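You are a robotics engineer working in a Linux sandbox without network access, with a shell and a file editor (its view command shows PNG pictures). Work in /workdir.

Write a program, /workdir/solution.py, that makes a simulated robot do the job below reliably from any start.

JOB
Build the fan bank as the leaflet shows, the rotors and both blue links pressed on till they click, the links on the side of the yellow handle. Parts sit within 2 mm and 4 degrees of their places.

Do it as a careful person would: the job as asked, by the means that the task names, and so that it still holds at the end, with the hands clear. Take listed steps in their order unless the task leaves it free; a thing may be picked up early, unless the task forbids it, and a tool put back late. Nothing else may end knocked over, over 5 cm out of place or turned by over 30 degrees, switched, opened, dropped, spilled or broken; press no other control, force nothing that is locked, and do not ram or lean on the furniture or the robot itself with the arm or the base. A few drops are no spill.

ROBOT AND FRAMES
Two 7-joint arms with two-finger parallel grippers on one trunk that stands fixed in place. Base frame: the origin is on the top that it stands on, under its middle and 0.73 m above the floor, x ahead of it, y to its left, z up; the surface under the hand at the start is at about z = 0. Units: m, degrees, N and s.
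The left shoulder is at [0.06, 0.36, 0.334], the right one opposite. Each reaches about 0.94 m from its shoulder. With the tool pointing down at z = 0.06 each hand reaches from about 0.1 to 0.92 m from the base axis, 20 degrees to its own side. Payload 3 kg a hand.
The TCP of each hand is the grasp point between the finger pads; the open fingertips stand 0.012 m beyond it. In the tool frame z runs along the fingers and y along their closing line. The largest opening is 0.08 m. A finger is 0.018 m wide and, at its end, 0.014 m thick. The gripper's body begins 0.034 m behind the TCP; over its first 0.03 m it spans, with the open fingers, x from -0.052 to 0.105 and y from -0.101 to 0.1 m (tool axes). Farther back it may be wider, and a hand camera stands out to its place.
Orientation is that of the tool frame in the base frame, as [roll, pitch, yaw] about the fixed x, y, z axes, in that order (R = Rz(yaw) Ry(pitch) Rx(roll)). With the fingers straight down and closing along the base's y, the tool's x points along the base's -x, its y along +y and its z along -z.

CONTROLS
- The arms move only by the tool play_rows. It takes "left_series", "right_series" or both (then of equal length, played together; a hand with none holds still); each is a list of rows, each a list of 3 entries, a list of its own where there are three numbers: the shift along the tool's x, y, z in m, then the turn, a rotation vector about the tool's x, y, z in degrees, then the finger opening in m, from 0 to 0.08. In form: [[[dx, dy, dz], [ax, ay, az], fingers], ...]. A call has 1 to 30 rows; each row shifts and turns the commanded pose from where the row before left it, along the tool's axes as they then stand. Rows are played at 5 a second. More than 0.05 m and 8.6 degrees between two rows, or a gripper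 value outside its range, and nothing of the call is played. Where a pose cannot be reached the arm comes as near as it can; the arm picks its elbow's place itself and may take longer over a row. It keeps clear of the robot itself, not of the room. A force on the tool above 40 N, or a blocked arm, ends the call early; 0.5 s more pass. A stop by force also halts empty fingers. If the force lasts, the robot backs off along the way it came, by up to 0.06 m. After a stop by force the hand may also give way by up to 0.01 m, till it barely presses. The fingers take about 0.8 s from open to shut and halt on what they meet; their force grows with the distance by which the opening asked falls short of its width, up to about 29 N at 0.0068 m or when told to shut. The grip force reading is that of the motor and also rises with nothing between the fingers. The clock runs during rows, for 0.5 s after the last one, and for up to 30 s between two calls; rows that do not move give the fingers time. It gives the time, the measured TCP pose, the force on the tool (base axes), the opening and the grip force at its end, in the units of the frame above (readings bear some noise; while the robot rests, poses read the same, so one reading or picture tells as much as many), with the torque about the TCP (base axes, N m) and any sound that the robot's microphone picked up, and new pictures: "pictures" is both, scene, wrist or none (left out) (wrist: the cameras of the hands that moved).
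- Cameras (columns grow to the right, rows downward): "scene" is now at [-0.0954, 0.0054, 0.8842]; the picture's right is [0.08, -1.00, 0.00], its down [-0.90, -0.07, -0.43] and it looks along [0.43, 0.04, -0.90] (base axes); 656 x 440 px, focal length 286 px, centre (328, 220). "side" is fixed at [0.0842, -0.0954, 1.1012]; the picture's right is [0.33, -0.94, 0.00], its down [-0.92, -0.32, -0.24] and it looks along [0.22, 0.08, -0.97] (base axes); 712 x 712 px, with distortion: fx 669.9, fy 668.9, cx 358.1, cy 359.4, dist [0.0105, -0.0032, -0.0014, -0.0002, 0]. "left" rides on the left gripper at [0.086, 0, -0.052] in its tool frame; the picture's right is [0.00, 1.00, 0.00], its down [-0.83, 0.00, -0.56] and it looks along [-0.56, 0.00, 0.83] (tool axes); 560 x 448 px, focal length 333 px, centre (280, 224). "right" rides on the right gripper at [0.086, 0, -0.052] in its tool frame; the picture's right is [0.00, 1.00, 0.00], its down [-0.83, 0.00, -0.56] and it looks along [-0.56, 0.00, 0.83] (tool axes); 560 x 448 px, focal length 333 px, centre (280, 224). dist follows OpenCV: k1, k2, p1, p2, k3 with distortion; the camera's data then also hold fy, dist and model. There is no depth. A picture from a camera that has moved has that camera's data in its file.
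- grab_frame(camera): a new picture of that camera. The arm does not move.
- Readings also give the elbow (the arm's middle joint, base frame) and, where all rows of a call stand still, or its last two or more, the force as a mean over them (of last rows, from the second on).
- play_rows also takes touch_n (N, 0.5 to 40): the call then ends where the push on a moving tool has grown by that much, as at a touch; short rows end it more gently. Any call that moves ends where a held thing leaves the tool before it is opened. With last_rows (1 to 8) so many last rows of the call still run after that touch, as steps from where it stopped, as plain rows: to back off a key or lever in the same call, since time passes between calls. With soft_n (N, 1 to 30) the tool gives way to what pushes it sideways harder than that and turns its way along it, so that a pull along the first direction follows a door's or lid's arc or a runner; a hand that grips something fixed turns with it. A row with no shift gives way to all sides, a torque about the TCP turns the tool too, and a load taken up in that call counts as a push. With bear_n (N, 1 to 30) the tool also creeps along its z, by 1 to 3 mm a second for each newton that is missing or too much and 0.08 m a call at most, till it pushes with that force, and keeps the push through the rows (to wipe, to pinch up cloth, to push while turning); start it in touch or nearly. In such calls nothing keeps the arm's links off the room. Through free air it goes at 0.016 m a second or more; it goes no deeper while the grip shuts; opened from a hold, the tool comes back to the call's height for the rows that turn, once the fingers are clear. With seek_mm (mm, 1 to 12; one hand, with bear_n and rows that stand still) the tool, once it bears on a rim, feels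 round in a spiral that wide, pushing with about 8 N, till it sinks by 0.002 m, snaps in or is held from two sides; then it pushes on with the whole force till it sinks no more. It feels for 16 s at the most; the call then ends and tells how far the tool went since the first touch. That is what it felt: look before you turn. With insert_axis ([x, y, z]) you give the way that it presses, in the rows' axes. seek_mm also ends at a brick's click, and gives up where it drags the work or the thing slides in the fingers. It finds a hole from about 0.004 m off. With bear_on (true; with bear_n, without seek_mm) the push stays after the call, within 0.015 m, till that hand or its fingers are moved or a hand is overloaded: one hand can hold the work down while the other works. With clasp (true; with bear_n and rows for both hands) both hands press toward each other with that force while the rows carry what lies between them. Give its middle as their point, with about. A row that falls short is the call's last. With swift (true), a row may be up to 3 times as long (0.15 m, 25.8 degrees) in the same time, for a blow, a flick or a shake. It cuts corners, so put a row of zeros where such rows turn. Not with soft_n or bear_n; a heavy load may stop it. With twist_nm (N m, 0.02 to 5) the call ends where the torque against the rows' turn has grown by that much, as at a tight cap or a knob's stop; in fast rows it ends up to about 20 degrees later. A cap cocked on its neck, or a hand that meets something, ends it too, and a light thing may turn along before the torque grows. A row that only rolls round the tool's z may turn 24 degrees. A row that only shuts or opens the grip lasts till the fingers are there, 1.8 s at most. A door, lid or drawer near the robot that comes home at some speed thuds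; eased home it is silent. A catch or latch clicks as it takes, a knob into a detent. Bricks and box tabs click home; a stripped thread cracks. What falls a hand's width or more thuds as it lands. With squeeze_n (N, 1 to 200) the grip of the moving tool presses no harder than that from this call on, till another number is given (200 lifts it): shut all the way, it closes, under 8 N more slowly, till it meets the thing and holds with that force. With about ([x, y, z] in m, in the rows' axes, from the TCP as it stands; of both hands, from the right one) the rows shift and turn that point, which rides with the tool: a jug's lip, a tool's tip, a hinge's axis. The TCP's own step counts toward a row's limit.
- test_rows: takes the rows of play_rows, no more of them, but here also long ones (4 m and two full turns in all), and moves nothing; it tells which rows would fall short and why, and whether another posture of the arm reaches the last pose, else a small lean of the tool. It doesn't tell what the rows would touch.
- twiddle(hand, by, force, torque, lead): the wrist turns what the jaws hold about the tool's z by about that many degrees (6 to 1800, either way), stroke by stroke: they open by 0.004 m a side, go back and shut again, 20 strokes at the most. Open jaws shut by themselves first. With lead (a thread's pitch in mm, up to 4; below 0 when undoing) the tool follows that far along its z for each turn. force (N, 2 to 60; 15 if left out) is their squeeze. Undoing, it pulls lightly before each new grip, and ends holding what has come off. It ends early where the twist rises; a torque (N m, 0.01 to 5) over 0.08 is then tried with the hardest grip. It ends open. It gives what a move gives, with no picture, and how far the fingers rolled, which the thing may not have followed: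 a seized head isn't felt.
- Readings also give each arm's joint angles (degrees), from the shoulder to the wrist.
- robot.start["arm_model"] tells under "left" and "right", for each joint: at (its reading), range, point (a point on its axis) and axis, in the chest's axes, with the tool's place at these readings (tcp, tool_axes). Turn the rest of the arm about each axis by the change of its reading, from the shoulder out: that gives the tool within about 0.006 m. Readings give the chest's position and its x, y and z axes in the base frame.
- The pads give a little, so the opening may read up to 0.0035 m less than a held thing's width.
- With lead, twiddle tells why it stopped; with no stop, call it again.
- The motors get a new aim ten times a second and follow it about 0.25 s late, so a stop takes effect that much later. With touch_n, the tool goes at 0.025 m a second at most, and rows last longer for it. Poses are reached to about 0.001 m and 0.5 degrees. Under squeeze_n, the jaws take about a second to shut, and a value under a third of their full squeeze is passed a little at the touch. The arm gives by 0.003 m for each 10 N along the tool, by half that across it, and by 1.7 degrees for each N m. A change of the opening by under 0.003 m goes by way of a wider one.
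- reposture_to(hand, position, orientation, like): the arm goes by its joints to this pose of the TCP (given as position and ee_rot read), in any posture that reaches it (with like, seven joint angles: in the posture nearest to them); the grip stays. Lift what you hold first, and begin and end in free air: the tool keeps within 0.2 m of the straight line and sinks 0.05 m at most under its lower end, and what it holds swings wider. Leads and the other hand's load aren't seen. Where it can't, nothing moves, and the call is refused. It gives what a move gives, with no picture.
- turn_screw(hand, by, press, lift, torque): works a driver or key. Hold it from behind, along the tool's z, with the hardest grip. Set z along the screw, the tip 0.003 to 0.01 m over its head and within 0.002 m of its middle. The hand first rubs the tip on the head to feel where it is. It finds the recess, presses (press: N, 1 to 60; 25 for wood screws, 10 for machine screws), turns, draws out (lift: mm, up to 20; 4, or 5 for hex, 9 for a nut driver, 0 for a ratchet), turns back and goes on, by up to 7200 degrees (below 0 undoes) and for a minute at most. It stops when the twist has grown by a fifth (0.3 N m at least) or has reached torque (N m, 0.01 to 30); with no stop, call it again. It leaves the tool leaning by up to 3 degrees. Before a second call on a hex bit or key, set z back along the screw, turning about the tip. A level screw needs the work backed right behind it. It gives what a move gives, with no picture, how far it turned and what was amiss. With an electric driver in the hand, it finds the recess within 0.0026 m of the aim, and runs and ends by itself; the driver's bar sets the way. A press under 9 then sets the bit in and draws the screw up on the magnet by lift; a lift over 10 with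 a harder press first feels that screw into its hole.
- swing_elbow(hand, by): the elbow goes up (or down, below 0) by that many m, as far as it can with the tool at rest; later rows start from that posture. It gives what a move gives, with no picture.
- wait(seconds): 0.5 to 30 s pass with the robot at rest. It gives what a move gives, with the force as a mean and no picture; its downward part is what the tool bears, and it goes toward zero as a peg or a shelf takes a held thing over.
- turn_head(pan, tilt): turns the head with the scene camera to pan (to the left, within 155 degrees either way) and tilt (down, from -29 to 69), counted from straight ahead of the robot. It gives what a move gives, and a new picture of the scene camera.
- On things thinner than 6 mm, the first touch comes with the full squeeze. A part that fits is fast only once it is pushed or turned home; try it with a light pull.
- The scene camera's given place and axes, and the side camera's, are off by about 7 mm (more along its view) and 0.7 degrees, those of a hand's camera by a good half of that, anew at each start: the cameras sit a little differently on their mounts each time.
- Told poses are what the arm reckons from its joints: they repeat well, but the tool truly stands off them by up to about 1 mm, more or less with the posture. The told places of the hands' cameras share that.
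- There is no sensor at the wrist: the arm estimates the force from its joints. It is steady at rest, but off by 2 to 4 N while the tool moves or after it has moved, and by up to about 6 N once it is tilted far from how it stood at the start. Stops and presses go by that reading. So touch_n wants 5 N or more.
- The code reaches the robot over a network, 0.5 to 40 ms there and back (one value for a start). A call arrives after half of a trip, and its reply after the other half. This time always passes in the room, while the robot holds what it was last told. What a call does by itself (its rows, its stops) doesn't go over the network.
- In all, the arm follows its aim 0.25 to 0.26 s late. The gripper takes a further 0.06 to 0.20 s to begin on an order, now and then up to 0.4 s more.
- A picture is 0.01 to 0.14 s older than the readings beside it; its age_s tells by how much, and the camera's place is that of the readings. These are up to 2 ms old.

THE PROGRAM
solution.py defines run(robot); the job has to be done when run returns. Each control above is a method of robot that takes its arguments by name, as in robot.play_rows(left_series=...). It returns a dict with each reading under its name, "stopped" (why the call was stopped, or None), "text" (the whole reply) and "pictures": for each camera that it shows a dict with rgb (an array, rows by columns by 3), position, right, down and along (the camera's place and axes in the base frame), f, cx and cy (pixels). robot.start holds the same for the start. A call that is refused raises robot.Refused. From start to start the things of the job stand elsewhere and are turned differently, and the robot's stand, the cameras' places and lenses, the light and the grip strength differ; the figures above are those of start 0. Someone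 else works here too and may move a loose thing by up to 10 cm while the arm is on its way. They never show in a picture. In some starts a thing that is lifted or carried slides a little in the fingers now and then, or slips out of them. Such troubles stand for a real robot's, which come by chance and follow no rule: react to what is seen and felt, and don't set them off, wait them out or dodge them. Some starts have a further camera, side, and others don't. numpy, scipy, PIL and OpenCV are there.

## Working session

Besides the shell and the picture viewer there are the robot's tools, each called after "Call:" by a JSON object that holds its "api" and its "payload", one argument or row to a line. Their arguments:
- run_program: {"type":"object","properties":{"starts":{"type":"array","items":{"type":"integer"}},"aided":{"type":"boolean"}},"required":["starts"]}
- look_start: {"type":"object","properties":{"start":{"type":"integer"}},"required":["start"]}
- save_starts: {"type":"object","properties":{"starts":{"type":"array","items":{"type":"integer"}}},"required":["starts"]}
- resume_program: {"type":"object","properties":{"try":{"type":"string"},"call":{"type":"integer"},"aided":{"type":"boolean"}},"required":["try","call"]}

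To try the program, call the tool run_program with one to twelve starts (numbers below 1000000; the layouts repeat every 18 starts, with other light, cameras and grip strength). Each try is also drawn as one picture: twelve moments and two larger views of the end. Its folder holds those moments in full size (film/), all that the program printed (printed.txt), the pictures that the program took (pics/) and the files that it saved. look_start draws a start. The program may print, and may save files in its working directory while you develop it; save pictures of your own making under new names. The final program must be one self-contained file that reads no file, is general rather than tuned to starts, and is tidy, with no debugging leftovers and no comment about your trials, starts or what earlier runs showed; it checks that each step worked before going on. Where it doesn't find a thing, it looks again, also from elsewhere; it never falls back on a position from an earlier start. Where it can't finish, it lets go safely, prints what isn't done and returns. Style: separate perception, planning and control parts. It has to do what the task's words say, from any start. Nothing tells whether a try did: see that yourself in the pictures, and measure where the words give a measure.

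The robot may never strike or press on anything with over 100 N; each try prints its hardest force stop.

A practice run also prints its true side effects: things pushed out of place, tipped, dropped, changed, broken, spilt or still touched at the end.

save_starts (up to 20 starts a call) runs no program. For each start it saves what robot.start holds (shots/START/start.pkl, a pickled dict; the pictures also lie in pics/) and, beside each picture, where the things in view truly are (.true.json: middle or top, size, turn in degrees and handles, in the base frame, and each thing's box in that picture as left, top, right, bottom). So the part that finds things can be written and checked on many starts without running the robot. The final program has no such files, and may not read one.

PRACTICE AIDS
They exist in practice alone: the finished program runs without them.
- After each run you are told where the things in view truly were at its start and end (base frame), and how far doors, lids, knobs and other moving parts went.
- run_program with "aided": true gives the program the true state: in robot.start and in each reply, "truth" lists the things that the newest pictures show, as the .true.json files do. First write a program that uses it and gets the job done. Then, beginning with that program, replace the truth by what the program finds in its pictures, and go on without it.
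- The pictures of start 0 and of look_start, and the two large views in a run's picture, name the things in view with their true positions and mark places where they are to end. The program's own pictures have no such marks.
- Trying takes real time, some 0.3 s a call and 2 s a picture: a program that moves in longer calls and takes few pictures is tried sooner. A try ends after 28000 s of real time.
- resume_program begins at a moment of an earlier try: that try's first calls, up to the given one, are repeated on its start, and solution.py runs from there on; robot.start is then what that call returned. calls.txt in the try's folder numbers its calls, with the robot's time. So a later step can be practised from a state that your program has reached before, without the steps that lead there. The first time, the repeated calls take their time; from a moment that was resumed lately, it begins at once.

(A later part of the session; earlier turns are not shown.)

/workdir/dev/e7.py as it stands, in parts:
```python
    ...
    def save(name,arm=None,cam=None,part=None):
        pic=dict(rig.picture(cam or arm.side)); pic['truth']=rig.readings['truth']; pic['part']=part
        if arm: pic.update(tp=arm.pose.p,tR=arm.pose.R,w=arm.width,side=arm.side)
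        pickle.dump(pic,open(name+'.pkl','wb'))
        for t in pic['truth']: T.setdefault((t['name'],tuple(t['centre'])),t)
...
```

View /workdir/v/end029.png

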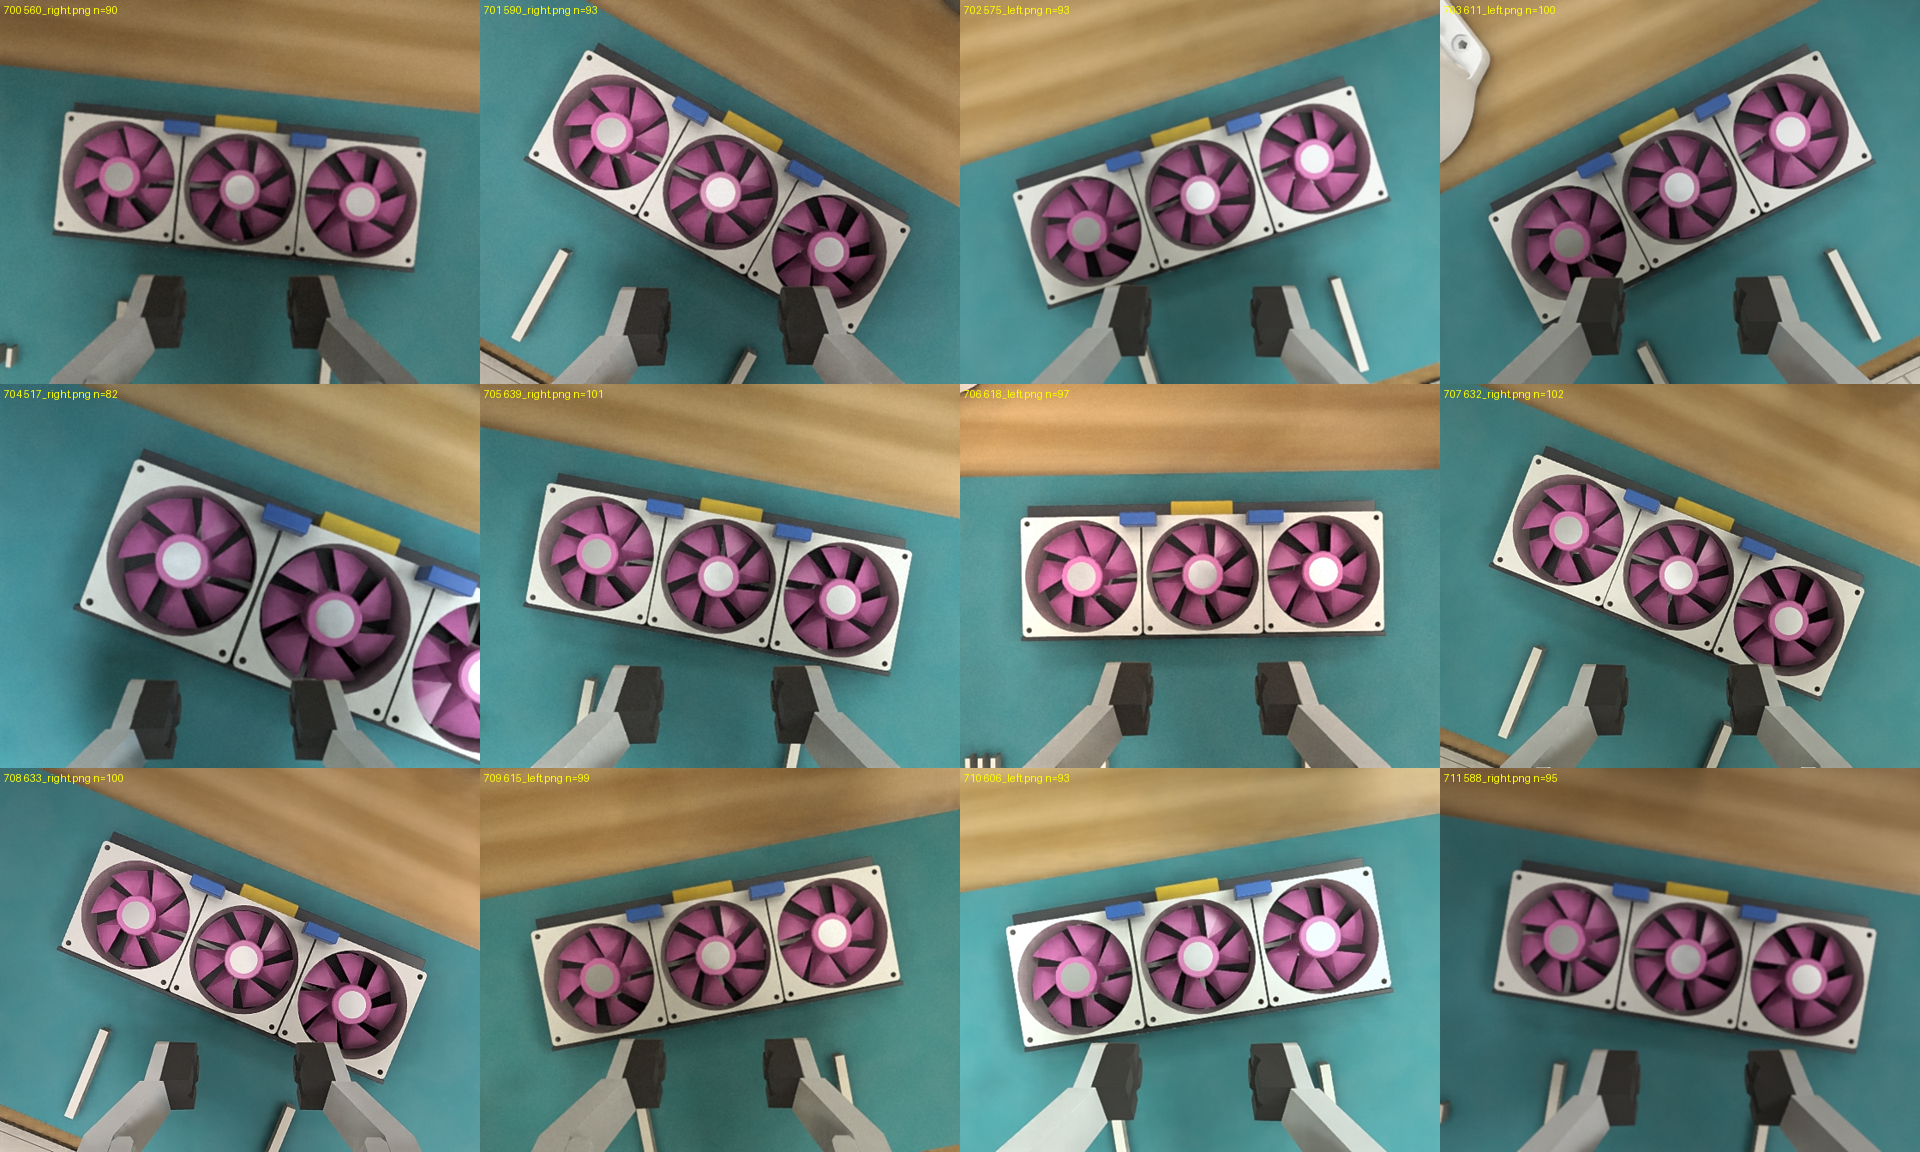

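Call:
{"api": "run_program", "payload": {
  "starts": [712,713,714,715,716,717,718,719,720,721,722,723]
}}

```text
start 712: the program ran to its end; ended at 546 s after 477 calls; force stops 0; side effects: none; picture: runs/030_start712/film.png
truly, at the start (base frame, m): dust filter middle [0.396, -0.065, 0.032], turned -90.0 degrees; fan housing middle [0.235, 0.163, 0.027], turned -90.0 degrees; fan housing middle [0.313, 0.319, 0.027], turned 107.0 degrees; fan housing middle [0.382, 0.178, 0.027], turned 25.0 degrees; pink rotor middle [0.23, -0.29, 0.024], turned -90.0 degrees; pink rotor middle [0.23, -0.41, 0.024], turned -90.0 degrees; pink rotor middle [0.355, -0.4, 0.024], turned -90.0 degrees; blue link middle [0.327, -0.318, 0.019], turned -156.0 degrees; blue link middle [0.478, -0.368, 0.01], turned -58.0 degrees; fan leaflet middle [0.58, -0.065, 0.133], turned -90.0 degrees; teal work board middle [0.31, -0.065, 0.012], turned -90.0 degrees; fan carrier middle [0.246, -0.065, 0.024], turned -90.0 degrees
truly, at the end (base frame, m): dust filter middle [0.244, -0.065, 0.028], turned -90.0 degrees; fan housing middle [0.251, -0.159, 0.035], turned -90.0 degrees; fan housing middle [0.249, 0.029, 0.035], turned 90.0 degrees; fan housing middle [0.25, -0.065, 0.035], turned 0.0 degrees; pink rotor middle [0.251, -0.159, 0.036], turned -61.0 degrees; pink rotor middle [0.25, -0.065, 0.036], turned 150.0 degrees; pink rotor middle [0.25, 0.029, 0.036], turned -30.0 degrees; blue link middle [0.209, -0.112, 0.05], turned 89.0 degrees; blue link middle [0.209, -0.018, 0.05], turned -90.0 degrees
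The fan bank is built.

start 713: the program ran to its end; ended at 752 s after 644 calls; force stops 0; side effects: none; picture: runs/030_start713/film.png
truly, at the start (base frame, m): dust filter middle [0.446, -0.015, 0.032], turned -90.0 degrees; fan housing middle [0.229, 0.234, 0.027], turned -45.0 degrees; fan housing middle [0.313, 0.382, 0.027], turned -50.0 degrees; fan housing middle [0.465, 0.35, 0.027], turned 33.0 degrees; pink rotor middle [0.28, -0.24, 0.024], turned -90.0 degrees; pink rotor middle [0.28, -0.36, 0.024], turned -90.0 degrees; pink rotor middle [0.405, -0.35, 0.024], turned -90.0 degrees; blue link middle [0.192, -0.049, 0.01], turned -30.0 degrees; blue link middle [0.426, -0.27, 0.019], turned -149.0 degrees; fan leaflet middle [0.63, -0.015, 0.133], turned -90.0 degrees; teal work board middle [0.36, -0.015, 0.012], turned -90.0 degrees; fan carrier middle [0.296, -0.015, 0.024], turned -90.0 degrees
truly, at the end (base frame, m): dust filter middle [0.295, -0.015, 0.028], turned -90.0 degrees; fan housing middle [0.3, -0.11, 0.035], turned -90.0 degrees; fan housing middle [0.3, 0.078, 0.035], turned -90.0 degrees; fan housing middle [0.3, -0.016, 0.035], turned 0.0 degrees; pink rotor middle [0.3, -0.11, 0.036], turned -61.0 degrees; pink rotor middle [0.3, -0.016, 0.036], turned -30.0 degrees; pink rotor middle [0.3, 0.078, 0.036], turned -90.0 degrees; blue link middle [0.259, -0.062, 0.05], turned -90.0 degrees; blue link middle [0.259, 0.032, 0.05], turned 89.0 degrees
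the housing slipped out of the fingers
the housing slipped out of the fingers
the housing slipped out of the fingers
the link slipped out of the fingers
The fan bank is built.

start 714: the program ran to its end; ended at 568 s after 495 calls; force stops 0; side effects: none; picture: runs/030_start714/film.png
truly, at the start (base frame, m): dust filter middle [0.446, 0.085, 0.032], turned -90.0 degrees; fan housing middle [0.285, 0.313, 0.027], turned -90.0 degrees; fan housing middle [0.258, 0.458, 0.027], turned 30.0 degrees; fan housing middle [0.451, 0.334, 0.027], turned 86.0 degrees; pink rotor middle [0.28, -0.14, 0.024], turned -90.0 degrees; pink rotor middle [0.28, -0.26, 0.024], turned -90.0 degrees; pink rotor middle [0.405, -0.25, 0.024], turned -90.0 degrees; blue link middle [0.426, -0.085, 0.019], turned 102.0 degrees; blue link middle [0.293, -0.34, 0.01], turned 12.0 degrees; fan leaflet middle [0.633, 0.034, 0.133], turned -90.0 degrees; teal work board middle [0.36, 0.085, 0.012], turned -90.0 degrees; fan carrier middle [0.296, 0.085, 0.024], turned -90.0 degrees
truly, at the end (base frame, m): dust filter middle [0.295, 0.085, 0.028], turned -90.0 degrees; fan housing middle [0.3, -0.009, 0.035], turned -90.0 degrees; fan housing middle [0.3, 0.179, 0.035], turned 0.0 degrees; fan housing middle [0.3, 0.085, 0.035], turned 90.0 degrees; pink rotor middle [0.3, -0.009, 0.036], turned -60.0 degrees; pink rotor middle [0.3, 0.085, 0.036], turned -30.0 degrees; pink rotor middle [0.3, 0.179, 0.036], turned -60.0 degrees; blue link middle [0.259, 0.038, 0.05], turned 90.0 degrees; blue link middle [0.258, 0.132, 0.05], turned 90.0 degrees
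The fan bank is built.

start 715: the program ran to its end; ended at 531 s after 454 calls; force stops 0; side effects: none; picture: runs/030_start715/film.png
truly, at the start (base frame, m): dust filter middle [0.446, 0.085, 0.032], turned -90.0 degrees; fan housing middle [0.285, 0.313, 0.027], turned -90.0 degrees; fan housing middle [0.298, 0.479, 0.027], turned 22.0 degrees; fan housing middle [0.445, 0.342, 0.027], turned -13.0 degrees; pink rotor middle [0.28, -0.14, 0.024], turned -90.0 degrees; pink rotor middle [0.28, -0.26, 0.024], turned -90.0 degrees; pink rotor middle [0.405, -0.25, 0.024], turned -90.0 degrees; blue link middle [0.191, -0.016, 0.01], turned -118.0 degrees; blue link middle [0.192, -0.251, 0.01], turned -106.0 degrees; fan leaflet middle [0.628, 0.067, 0.133], turned -90.0 degrees; teal work board middle [0.36, 0.085, 0.012], turned -90.0 degrees; fan carrier middle [0.296, 0.085, 0.024], turned -90.0 degrees
truly, at the end (base frame, m): dust filter middle [0.294, 0.086, 0.028], turned -90.0 degrees; fan housing middle [0.3, -0.008, 0.035], turned -90.0 degrees; fan housing middle [0.301, 0.179, 0.035], turned 0.0 degrees; fan housing middle [0.3, 0.085, 0.035], turned 0.0 degrees; pink rotor middle [0.301, -0.008, 0.036], turned -60.0 degrees; pink rotor middle [0.3, 0.086, 0.036], turned -3.0 degrees; pink rotor middle [0.301, 0.179, 0.036], turned -57.0 degrees; blue link middle [0.259, 0.038, 0.05], turned -91.0 degrees; blue link middle [0.259, 0.132, 0.05], turned -89.0 degrees
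the housing is not where it was seen
the left arm did not get through: refused: it found no way there; nothing moved
The fan bank is built.

start 716: the program ran to its end; ended at 654 s after 557 calls; force stops 0; side effects: none; picture: runs/030_start716/film.png
truly, at the start (base frame, m): dust filter middle [0.446, -0.115, 0.032], turned -90.0 degrees; fan housing middle [0.416, 0.239, 0.027], turned -151.0 degrees; fan housing middle [0.197, 0.275, 0.024], turned -143.0 degrees; fan housing middle [0.463, 0.105, 0.027], turned -176.0 degrees; pink rotor middle [0.28, -0.34, 0.024], turned -90.0 degrees; pink rotor middle [0.28, -0.46, 0.024], turned -90.0 degrees; pink rotor middle [0.405, -0.45, 0.024], turned -90.0 degrees; blue link middle [0.356, -0.369, 0.019], turned -17.0 degrees; blue link middle [0.496, -0.371, 0.019], turned 100.0 degrees; fan leaflet middle [0.628, -0.09, 0.133], turned -90.0 degrees; teal work board middle [0.36, -0.115, 0.012], turned -90.0 degrees; fan carrier middle [0.296, -0.115, 0.024], turned -90.0 degrees
truly, at the end (base frame, m): dust filter middle [0.294, -0.115, 0.028], turned -90.0 degrees; fan housing middle [0.3, -0.115, 0.035], turned -180.0 degrees; fan housing middle [0.3, -0.021, 0.035], turned 90.0 degrees; fan housing middle [0.3, -0.209, 0.035], turned 90.0 degrees; pink rotor middle [0.3, -0.209, 0.036], turned -60.0 degrees; pink rotor middle [0.3, -0.115, 0.036], turned -30.0 degrees; pink rotor middle [0.3, -0.021, 0.036], turned -30.0 degrees; blue link middle [0.259, -0.162, 0.05], turned -89.0 degrees; blue link middle [0.258, -0.068, 0.05], turned 90.0 degrees
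The fan bank is built.

start 717: the program ran to its end; ended at 571 s after 511 calls; force stops 0; side effects: none; picture: runs/030_start717/film.png
truly, at the start (base frame, m): dust filter middle [0.446, -0.015, 0.032], turned -90.0 degrees; fan housing middle [0.267, 0.268, 0.027], turned 85.0 degrees; fan housing middle [0.245, 0.39, 0.027], turned 169.0 degrees; fan housing middle [0.399, 0.211, 0.027], turned 96.0 degrees; pink rotor middle [0.28, -0.24, 0.024], turned -90.0 degrees; pink rotor middle [0.28, -0.36, 0.024], turned -90.0 degrees; pink rotor middle [0.405, -0.35, 0.024], turned -90.0 degrees; blue link middle [0.483, -0.328, 0.019], turned 66.0 degrees; blue link middle [0.348, -0.23, 0.019], turned 12.0 degrees; fan leaflet middle [0.63, -0.015, 0.133], turned -90.0 degrees; teal work board middle [0.36, -0.015, 0.012], turned -90.0 degrees; fan carrier middle [0.296, -0.015, 0.024], turned -90.0 degrees
truly, at the end (base frame, m): dust filter middle [0.295, -0.015, 0.028], turned -90.0 degrees; fan housing middle [0.3, -0.014, 0.035], turned 0.0 degrees; fan housing middle [0.299, 0.08, 0.035], turned -180.0 degrees; fan housing middle [0.3, -0.109, 0.035], turned 0.0 degrees; pink rotor middle [0.3, -0.109, 0.036], turned -61.0 degrees; pink rotor middle [0.3, -0.014, 0.036], turned -30.0 degrees; pink rotor middle [0.3, 0.08, 0.036], turned -90.0 degrees; blue link middle [0.258, 0.032, 0.05], turned 90.0 degrees; blue link middle [0.258, -0.062, 0.05], turned 90.0 degrees
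the rotor is not where it was seen
The fan bank is built.

start 718: the program ran to its end; ended at 957 s after 809 calls; force stops 0; side effects: none; picture: runs/030_start718/film.png
truly, at the start (base frame, m): dust filter middle [0.446, -0.015, 0.032], turned -90.0 degrees; fan housing middle [0.287, 0.238, 0.027], turned 71.0 degrees; fan housing middle [0.325, 0.403, 0.025], turned -105.0 degrees; fan housing middle [0.454, 0.25, 0.027], turned -12.0 degrees; pink rotor middle [0.28, -0.24, 0.024], turned -90.0 degrees; pink rotor middle [0.28, -0.36, 0.024], turned -90.0 degrees; pink rotor middle [0.405, -0.35, 0.024], turned -90.0 degrees; blue link middle [0.527, -0.33, 0.01], turned 151.0 degrees; blue link middle [0.503, -0.27, 0.019], turned -38.0 degrees; fan leaflet middle [0.63, -0.015, 0.133], turned -90.0 degrees; teal work board middle [0.36, -0.015, 0.012], turned -90.0 degrees; fan carrier middle [0.296, -0.015, 0.024], turned -90.0 degrees
truly, at the end (base frame, m): dust filter middle [0.295, -0.015, 0.028], turned -90.0 degrees; fan housing middle [0.299, -0.109, 0.035], turned 0.0 degrees; fan housing middle [0.3, 0.079, 0.035], turned -180.0 degrees; fan housing middle [0.299, -0.015, 0.035], turned 0.0 degrees; pink rotor middle [0.3, -0.109, 0.036], turned -60.0 degrees; pink rotor middle [0.299, -0.015, 0.036], turned -33.0 degrees; pink rotor middle [0.3, 0.079, 0.036], turned -87.0 degrees; blue link middle [0.259, -0.062, 0.05], turned 91.0 degrees; blue link middle [0.259, 0.032, 0.05], turned 90.0 degrees
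the housing is not where it was seen
the rotor slipped out of the fingers
the rotor slipped out of the fingers
the link did not go into the stand
there is no way to set the link down
there is no way to set the link down
the link slipped out of the fingers
the link slipped out of the fingers
The fan bank is built.

start 719: the program ran to its end; ended at 638 s after 552 calls; force stops 0; side effects: none; picture: runs/030_start719/film.png
truly, at the start (base frame, m): dust filter middle [0.446, -0.115, 0.032], turned -90.0 degrees; fan housing middle [0.285, 0.113, 0.027], turned -90.0 degrees; fan housing middle [0.206, 0.284, 0.026], turned 103.0 degrees; fan housing middle [0.458, 0.209, 0.027], turned -85.0 degrees; pink rotor middle [0.28, -0.34, 0.024], turned -90.0 degrees; pink rotor middle [0.28, -0.46, 0.024], turned -90.0 degrees; pink rotor middle [0.405, -0.45, 0.024], turned -90.0 degrees; blue link middle [0.405, -0.281, 0.019], turned -4.0 degrees; blue link middle [0.406, -0.349, 0.019], turned -137.0 degrees; fan leaflet middle [0.626, -0.098, 0.133], turned -91.0 degrees; teal work board middle [0.36, -0.115, 0.012], turned -90.0 degrees; fan carrier middle [0.296, -0.115, 0.024], turned -90.0 degrees
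truly, at the end (base frame, m): dust filter middle [0.294, -0.116, 0.028], turned -90.0 degrees; fan housing middle [0.3, -0.21, 0.035], turned -90.0 degrees; fan housing middle [0.299, -0.022, 0.035], turned -90.0 degrees; fan housing middle [0.3, -0.116, 0.035], turned -180.0 degrees; pink rotor middle [0.3, -0.21, 0.036], turned -60.0 degrees; pink rotor middle [0.3, -0.116, 0.036], turned -30.0 degrees; pink rotor middle [0.3, -0.022, 0.036], turned -30.0 degrees; blue link middle [0.259, -0.163, 0.05], turned 90.0 degrees; blue link middle [0.258, -0.069, 0.05], turned 90.0 degrees
The fan bank is built.

start 720: the program ran to its end; ended at 628 s after 554 calls; force stops 0; side effects: none; picture: runs/030_start720/film.png
truly, at the start (base frame, m): dust filter middle [0.446, -0.015, 0.032], turned -90.0 degrees; fan housing middle [0.192, 0.234, 0.023], turned 23.0 degrees; fan housing middle [0.351, 0.384, 0.027], turned -101.0 degrees; fan housing middle [0.383, 0.248, 0.027], turned -20.0 degrees; pink rotor middle [0.28, -0.24, 0.024], turned -90.0 degrees; pink rotor middle [0.28, -0.36, 0.024], turned -90.0 degrees; pink rotor middle [0.405, -0.35, 0.024], turned -90.0 degrees; blue link middle [0.442, -0.42, 0.019], turned 162.0 degrees; blue link middle [0.39, -0.203, 0.019], turned -149.0 degrees; fan leaflet middle [0.63, -0.015, 0.133], turned -90.0 degrees; teal work board middle [0.36, -0.015, 0.012], turned -90.0 degrees; fan carrier middle [0.296, -0.015, 0.024], turned -90.0 degrees
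truly, at the end (base frame, m): dust filter middle [0.294, -0.015, 0.028], turned -90.0 degrees; fan housing middle [0.3, -0.109, 0.035], turned 90.0 degrees; fan housing middle [0.3, 0.08, 0.035], turned -90.0 degrees; fan housing middle [0.3, -0.015, 0.035], turned 0.0 degrees; pink rotor middle [0.3, -0.109, 0.036], turned -60.0 degrees; pink rotor middle [0.3, -0.015, 0.036], turned -48.0 degrees; pink rotor middle [0.301, 0.08, 0.036], turned -90.0 degrees; blue link middle [0.259, 0.032, 0.05], turned 90.0 degrees; blue link middle [0.259, -0.062, 0.05], turned 90.0 degrees
the rotor slipped out of the fingers
the link slipped out of the fingers
The fan bank is built.

start 721: the program ran to its end; ended at 664 s after 577 calls; force stops 0; side effects: none; picture: runs/030_start721/film.png
truly, at the start (base frame, m): dust filter middle [0.396, -0.165, 0.032], turned -90.0 degrees; fan housing middle [0.177, 0.103, 0.027], turned 101.0 degrees; fan housing middle [0.168, 0.246, 0.027], turned -33.0 degrees; fan housing middle [0.412, 0.19, 0.027], turned 59.0 degrees; pink rotor middle [0.23, -0.39, 0.024], turned -90.0 degrees; pink rotor middle [0.23, -0.51, 0.024], turned -90.0 degrees; pink rotor middle [0.355, -0.5, 0.024], turned -90.0 degrees; blue link middle [0.143, -0.19, 0.01], turned 138.0 degrees; blue link middle [0.448, -0.376, 0.019], turned 77.0 degrees; fan leaflet middle [0.58, -0.165, 0.133], turned -90.0 degrees; teal work board middle [0.31, -0.165, 0.012], turned -90.0 degrees; fan carrier middle [0.246, -0.165, 0.024], turned -90.0 degrees
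truly, at the end (base frame, m): dust filter middle [0.245, -0.166, 0.028], turned -90.0 degrees; fan housing middle [0.25, -0.259, 0.035], turned -180.0 degrees; fan housing middle [0.25, -0.07, 0.035], turned 0.0 degrees; fan housing middle [0.25, -0.165, 0.035], turned 0.0 degrees; pink rotor middle [0.25, -0.26, 0.036], turned -120.0 degrees; pink rotor middle [0.251, -0.165, 0.036], turned -30.0 degrees; pink rotor middle [0.25, -0.07, 0.036], turned -30.0 degrees; blue link middle [0.209, -0.212, 0.05], turned 90.0 degrees; blue link middle [0.209, -0.118, 0.05], turned 90.0 degrees
the right arm did not get through: refused: it found no way there; nothing moved
the link slipped out of the fingers
The fan bank is built.

start 722: the program ran to its end; ended at 581 s after 516 calls; force stops 0; side effects: none; picture: runs/030_start722/film.png
truly, at the start (base frame, m): dust filter middle [0.396, -0.065, 0.032], turned -90.0 degrees; fan housing middle [0.162, 0.172, 0.027], turned 130.0 degrees; fan housing middle [0.28, 0.366, 0.023], turned 43.0 degrees; fan housing middle [0.387, 0.178, 0.027], turned 95.0 degrees; pink rotor middle [0.23, -0.29, 0.024], turned -90.0 degrees; pink rotor middle [0.23, -0.41, 0.024], turned -90.0 degrees; pink rotor middle [0.355, -0.4, 0.024], turned -90.0 degrees; blue link middle [0.207, -0.502, 0.01], turned 93.0 degrees; blue link middle [0.364, -0.242, 0.019], turned 50.0 degrees; fan leaflet middle [0.58, -0.065, 0.133], turned -90.0 degrees; teal work board middle [0.31, -0.065, 0.012], turned -90.0 degrees; fan carrier middle [0.246, -0.065, 0.024], turned -90.0 degrees
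truly, at the end (base frame, m): dust filter middle [0.245, -0.065, 0.028], turned -90.0 degrees; fan housing middle [0.25, 0.03, 0.035], turned 90.0 degrees; fan housing middle [0.249, -0.064, 0.035], turned 0.0 degrees; fan housing middle [0.249, -0.158, 0.035], turned 90.0 degrees; pink rotor middle [0.249, -0.158, 0.036], turned -60.0 degrees; pink rotor middle [0.25, -0.064, 0.036], turned 0.0 degrees; pink rotor middle [0.25, 0.03, 0.036], turned -57.0 degrees; blue link middle [0.209, -0.017, 0.05], turned 90.0 degrees; blue link middle [0.208, -0.111, 0.05], turned 90.0 degrees
the housing is not where it was seen
the rotor slipped out of the fingers
The fan bank is built.

start 723: the program ran to its end; ended at 630 s after 571 calls; force stops 0; side effects: none; picture: runs/030_start723/film.png
truly, at the start (base frame, m): dust filter middle [0.449, -0.039, 0.032], turned 88.0 degrees; fan housing middle [0.285, 0.213, 0.027], turned -90.0 degrees; fan housing middle [0.314, 0.43, 0.02], turned -90.0 degrees; fan housing middle [0.476, 0.279, 0.027], turned -164.0 degrees; pink rotor middle [0.28, -0.24, 0.024], turned -90.0 degrees; pink rotor middle [0.28, -0.36, 0.024], turned -90.0 degrees; pink rotor middle [0.405, -0.35, 0.024], turned -90.0 degrees; blue link middle [0.504, -0.264, 0.019], turned -65.0 degrees; blue link middle [0.492, -0.307, 0.019], turned 94.0 degrees; fan leaflet middle [0.63, -0.015, 0.133], turned -90.0 degrees; teal work board middle [0.36, -0.015, 0.012], turned -90.0 degrees; fan carrier middle [0.296, -0.015, 0.024], turned -90.0 degrees
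truly, at the end (base frame, m): dust filter middle [0.294, -0.016, 0.028], turned -90.0 degrees; fan housing middle [0.3, -0.109, 0.035], turned -90.0 degrees; fan housing middle [0.299, 0.079, 0.035], turned 180.0 degrees; fan housing middle [0.299, -0.015, 0.035], turned -180.0 degrees; pink rotor middle [0.3, -0.109, 0.036], turned -60.0 degrees; pink rotor middle [0.299, -0.015, 0.036], turned -33.0 degrees; pink rotor middle [0.3, 0.079, 0.036], turned -84.0 degrees; blue link middle [0.258, -0.062, 0.05], turned 89.0 degrees; blue link middle [0.258, 0.032, 0.05], turned 90.0 degrees
the housing slipped out of the fingers
The fan bank is built.
```

```bash
cd /workdir && python - <<'E'
import glob
from PIL import Image, ImageDraw
ims=[]
for s in range(712,724):
    f=sorted(glob.glob(f'runs/030_start{s}/pics/*.png')+glob.glob(f'runs/030_start{s}/pics/*.jpg'))
    im=Image.open(f[-1]).convert('RGB').resize((480,384)); ImageDraw.Draw(im).text((4,4),f'{s} {f[-1].split("/")[-1]}',fill=(255,255,0)); ims.append(im)
M=Image.new('RGB',(480*4,384*3))
for k,im in enumerate(ims): M.paste(im,(480*(k%4),384*(k//4)))
M.save('v/end030.png')
E
cmp solution.py runs/030_start723/solution.py && cmp solution.py runs/029_start700/solution.py && echo "solution.py is the tried file"
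for p in "slipped" "not where" "did not get through" "is built" "Not done"; do echo "$p: $(cat runs/029_start*/printed.txt runs/030_start*/printed.txt | grep -c "$p") times in $(grep -l "$p" runs/029_start*/printed.txt runs/030_start*/printed.txt | wc -l) tries"; done
```

```text
solution.py is the tried file
slipped: 15 times in 7 tries
not where: 9 times in 9 tries
did not get through: 6 times in 4 tries
is built: 24 times in 24 tries
Not done: 0 times in 0 tries
```

View /workdir/v/end030.png

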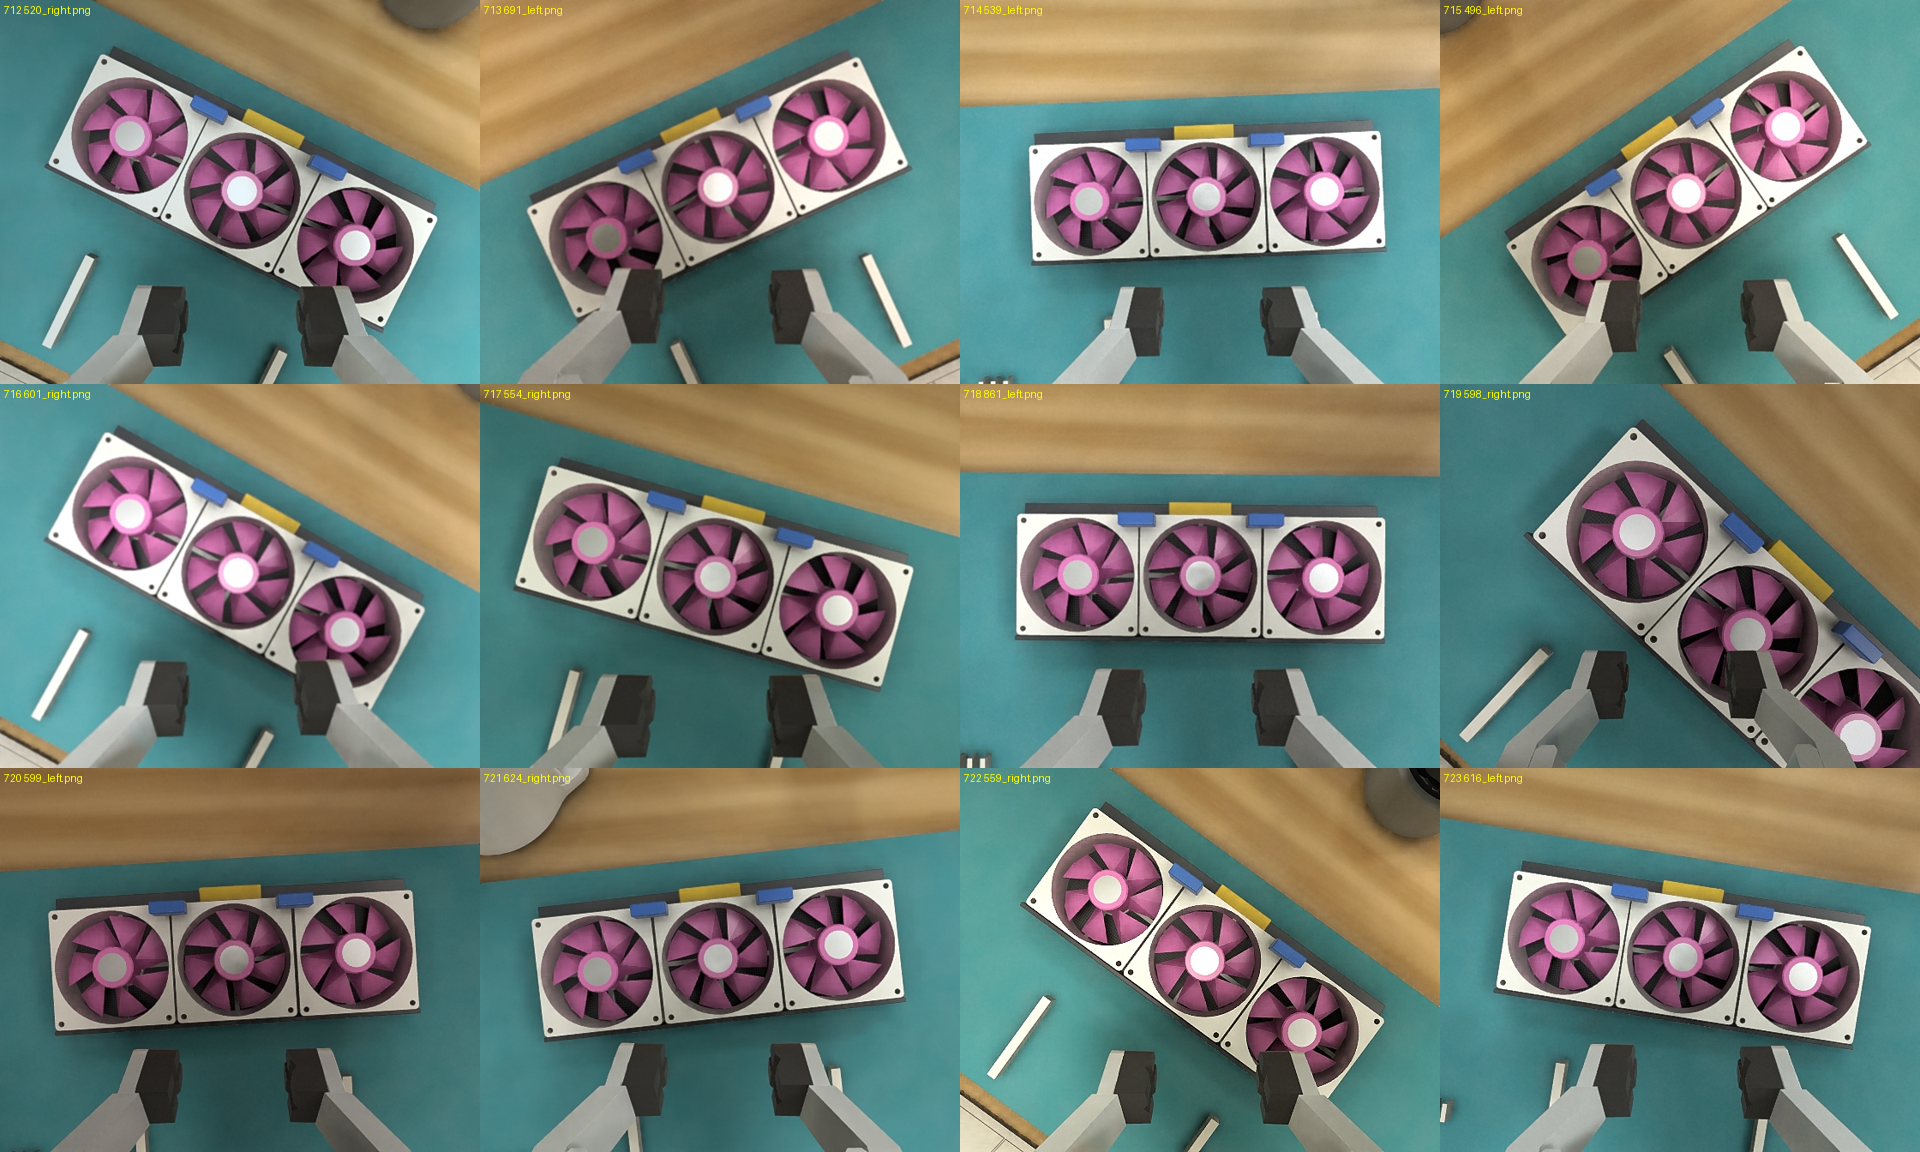

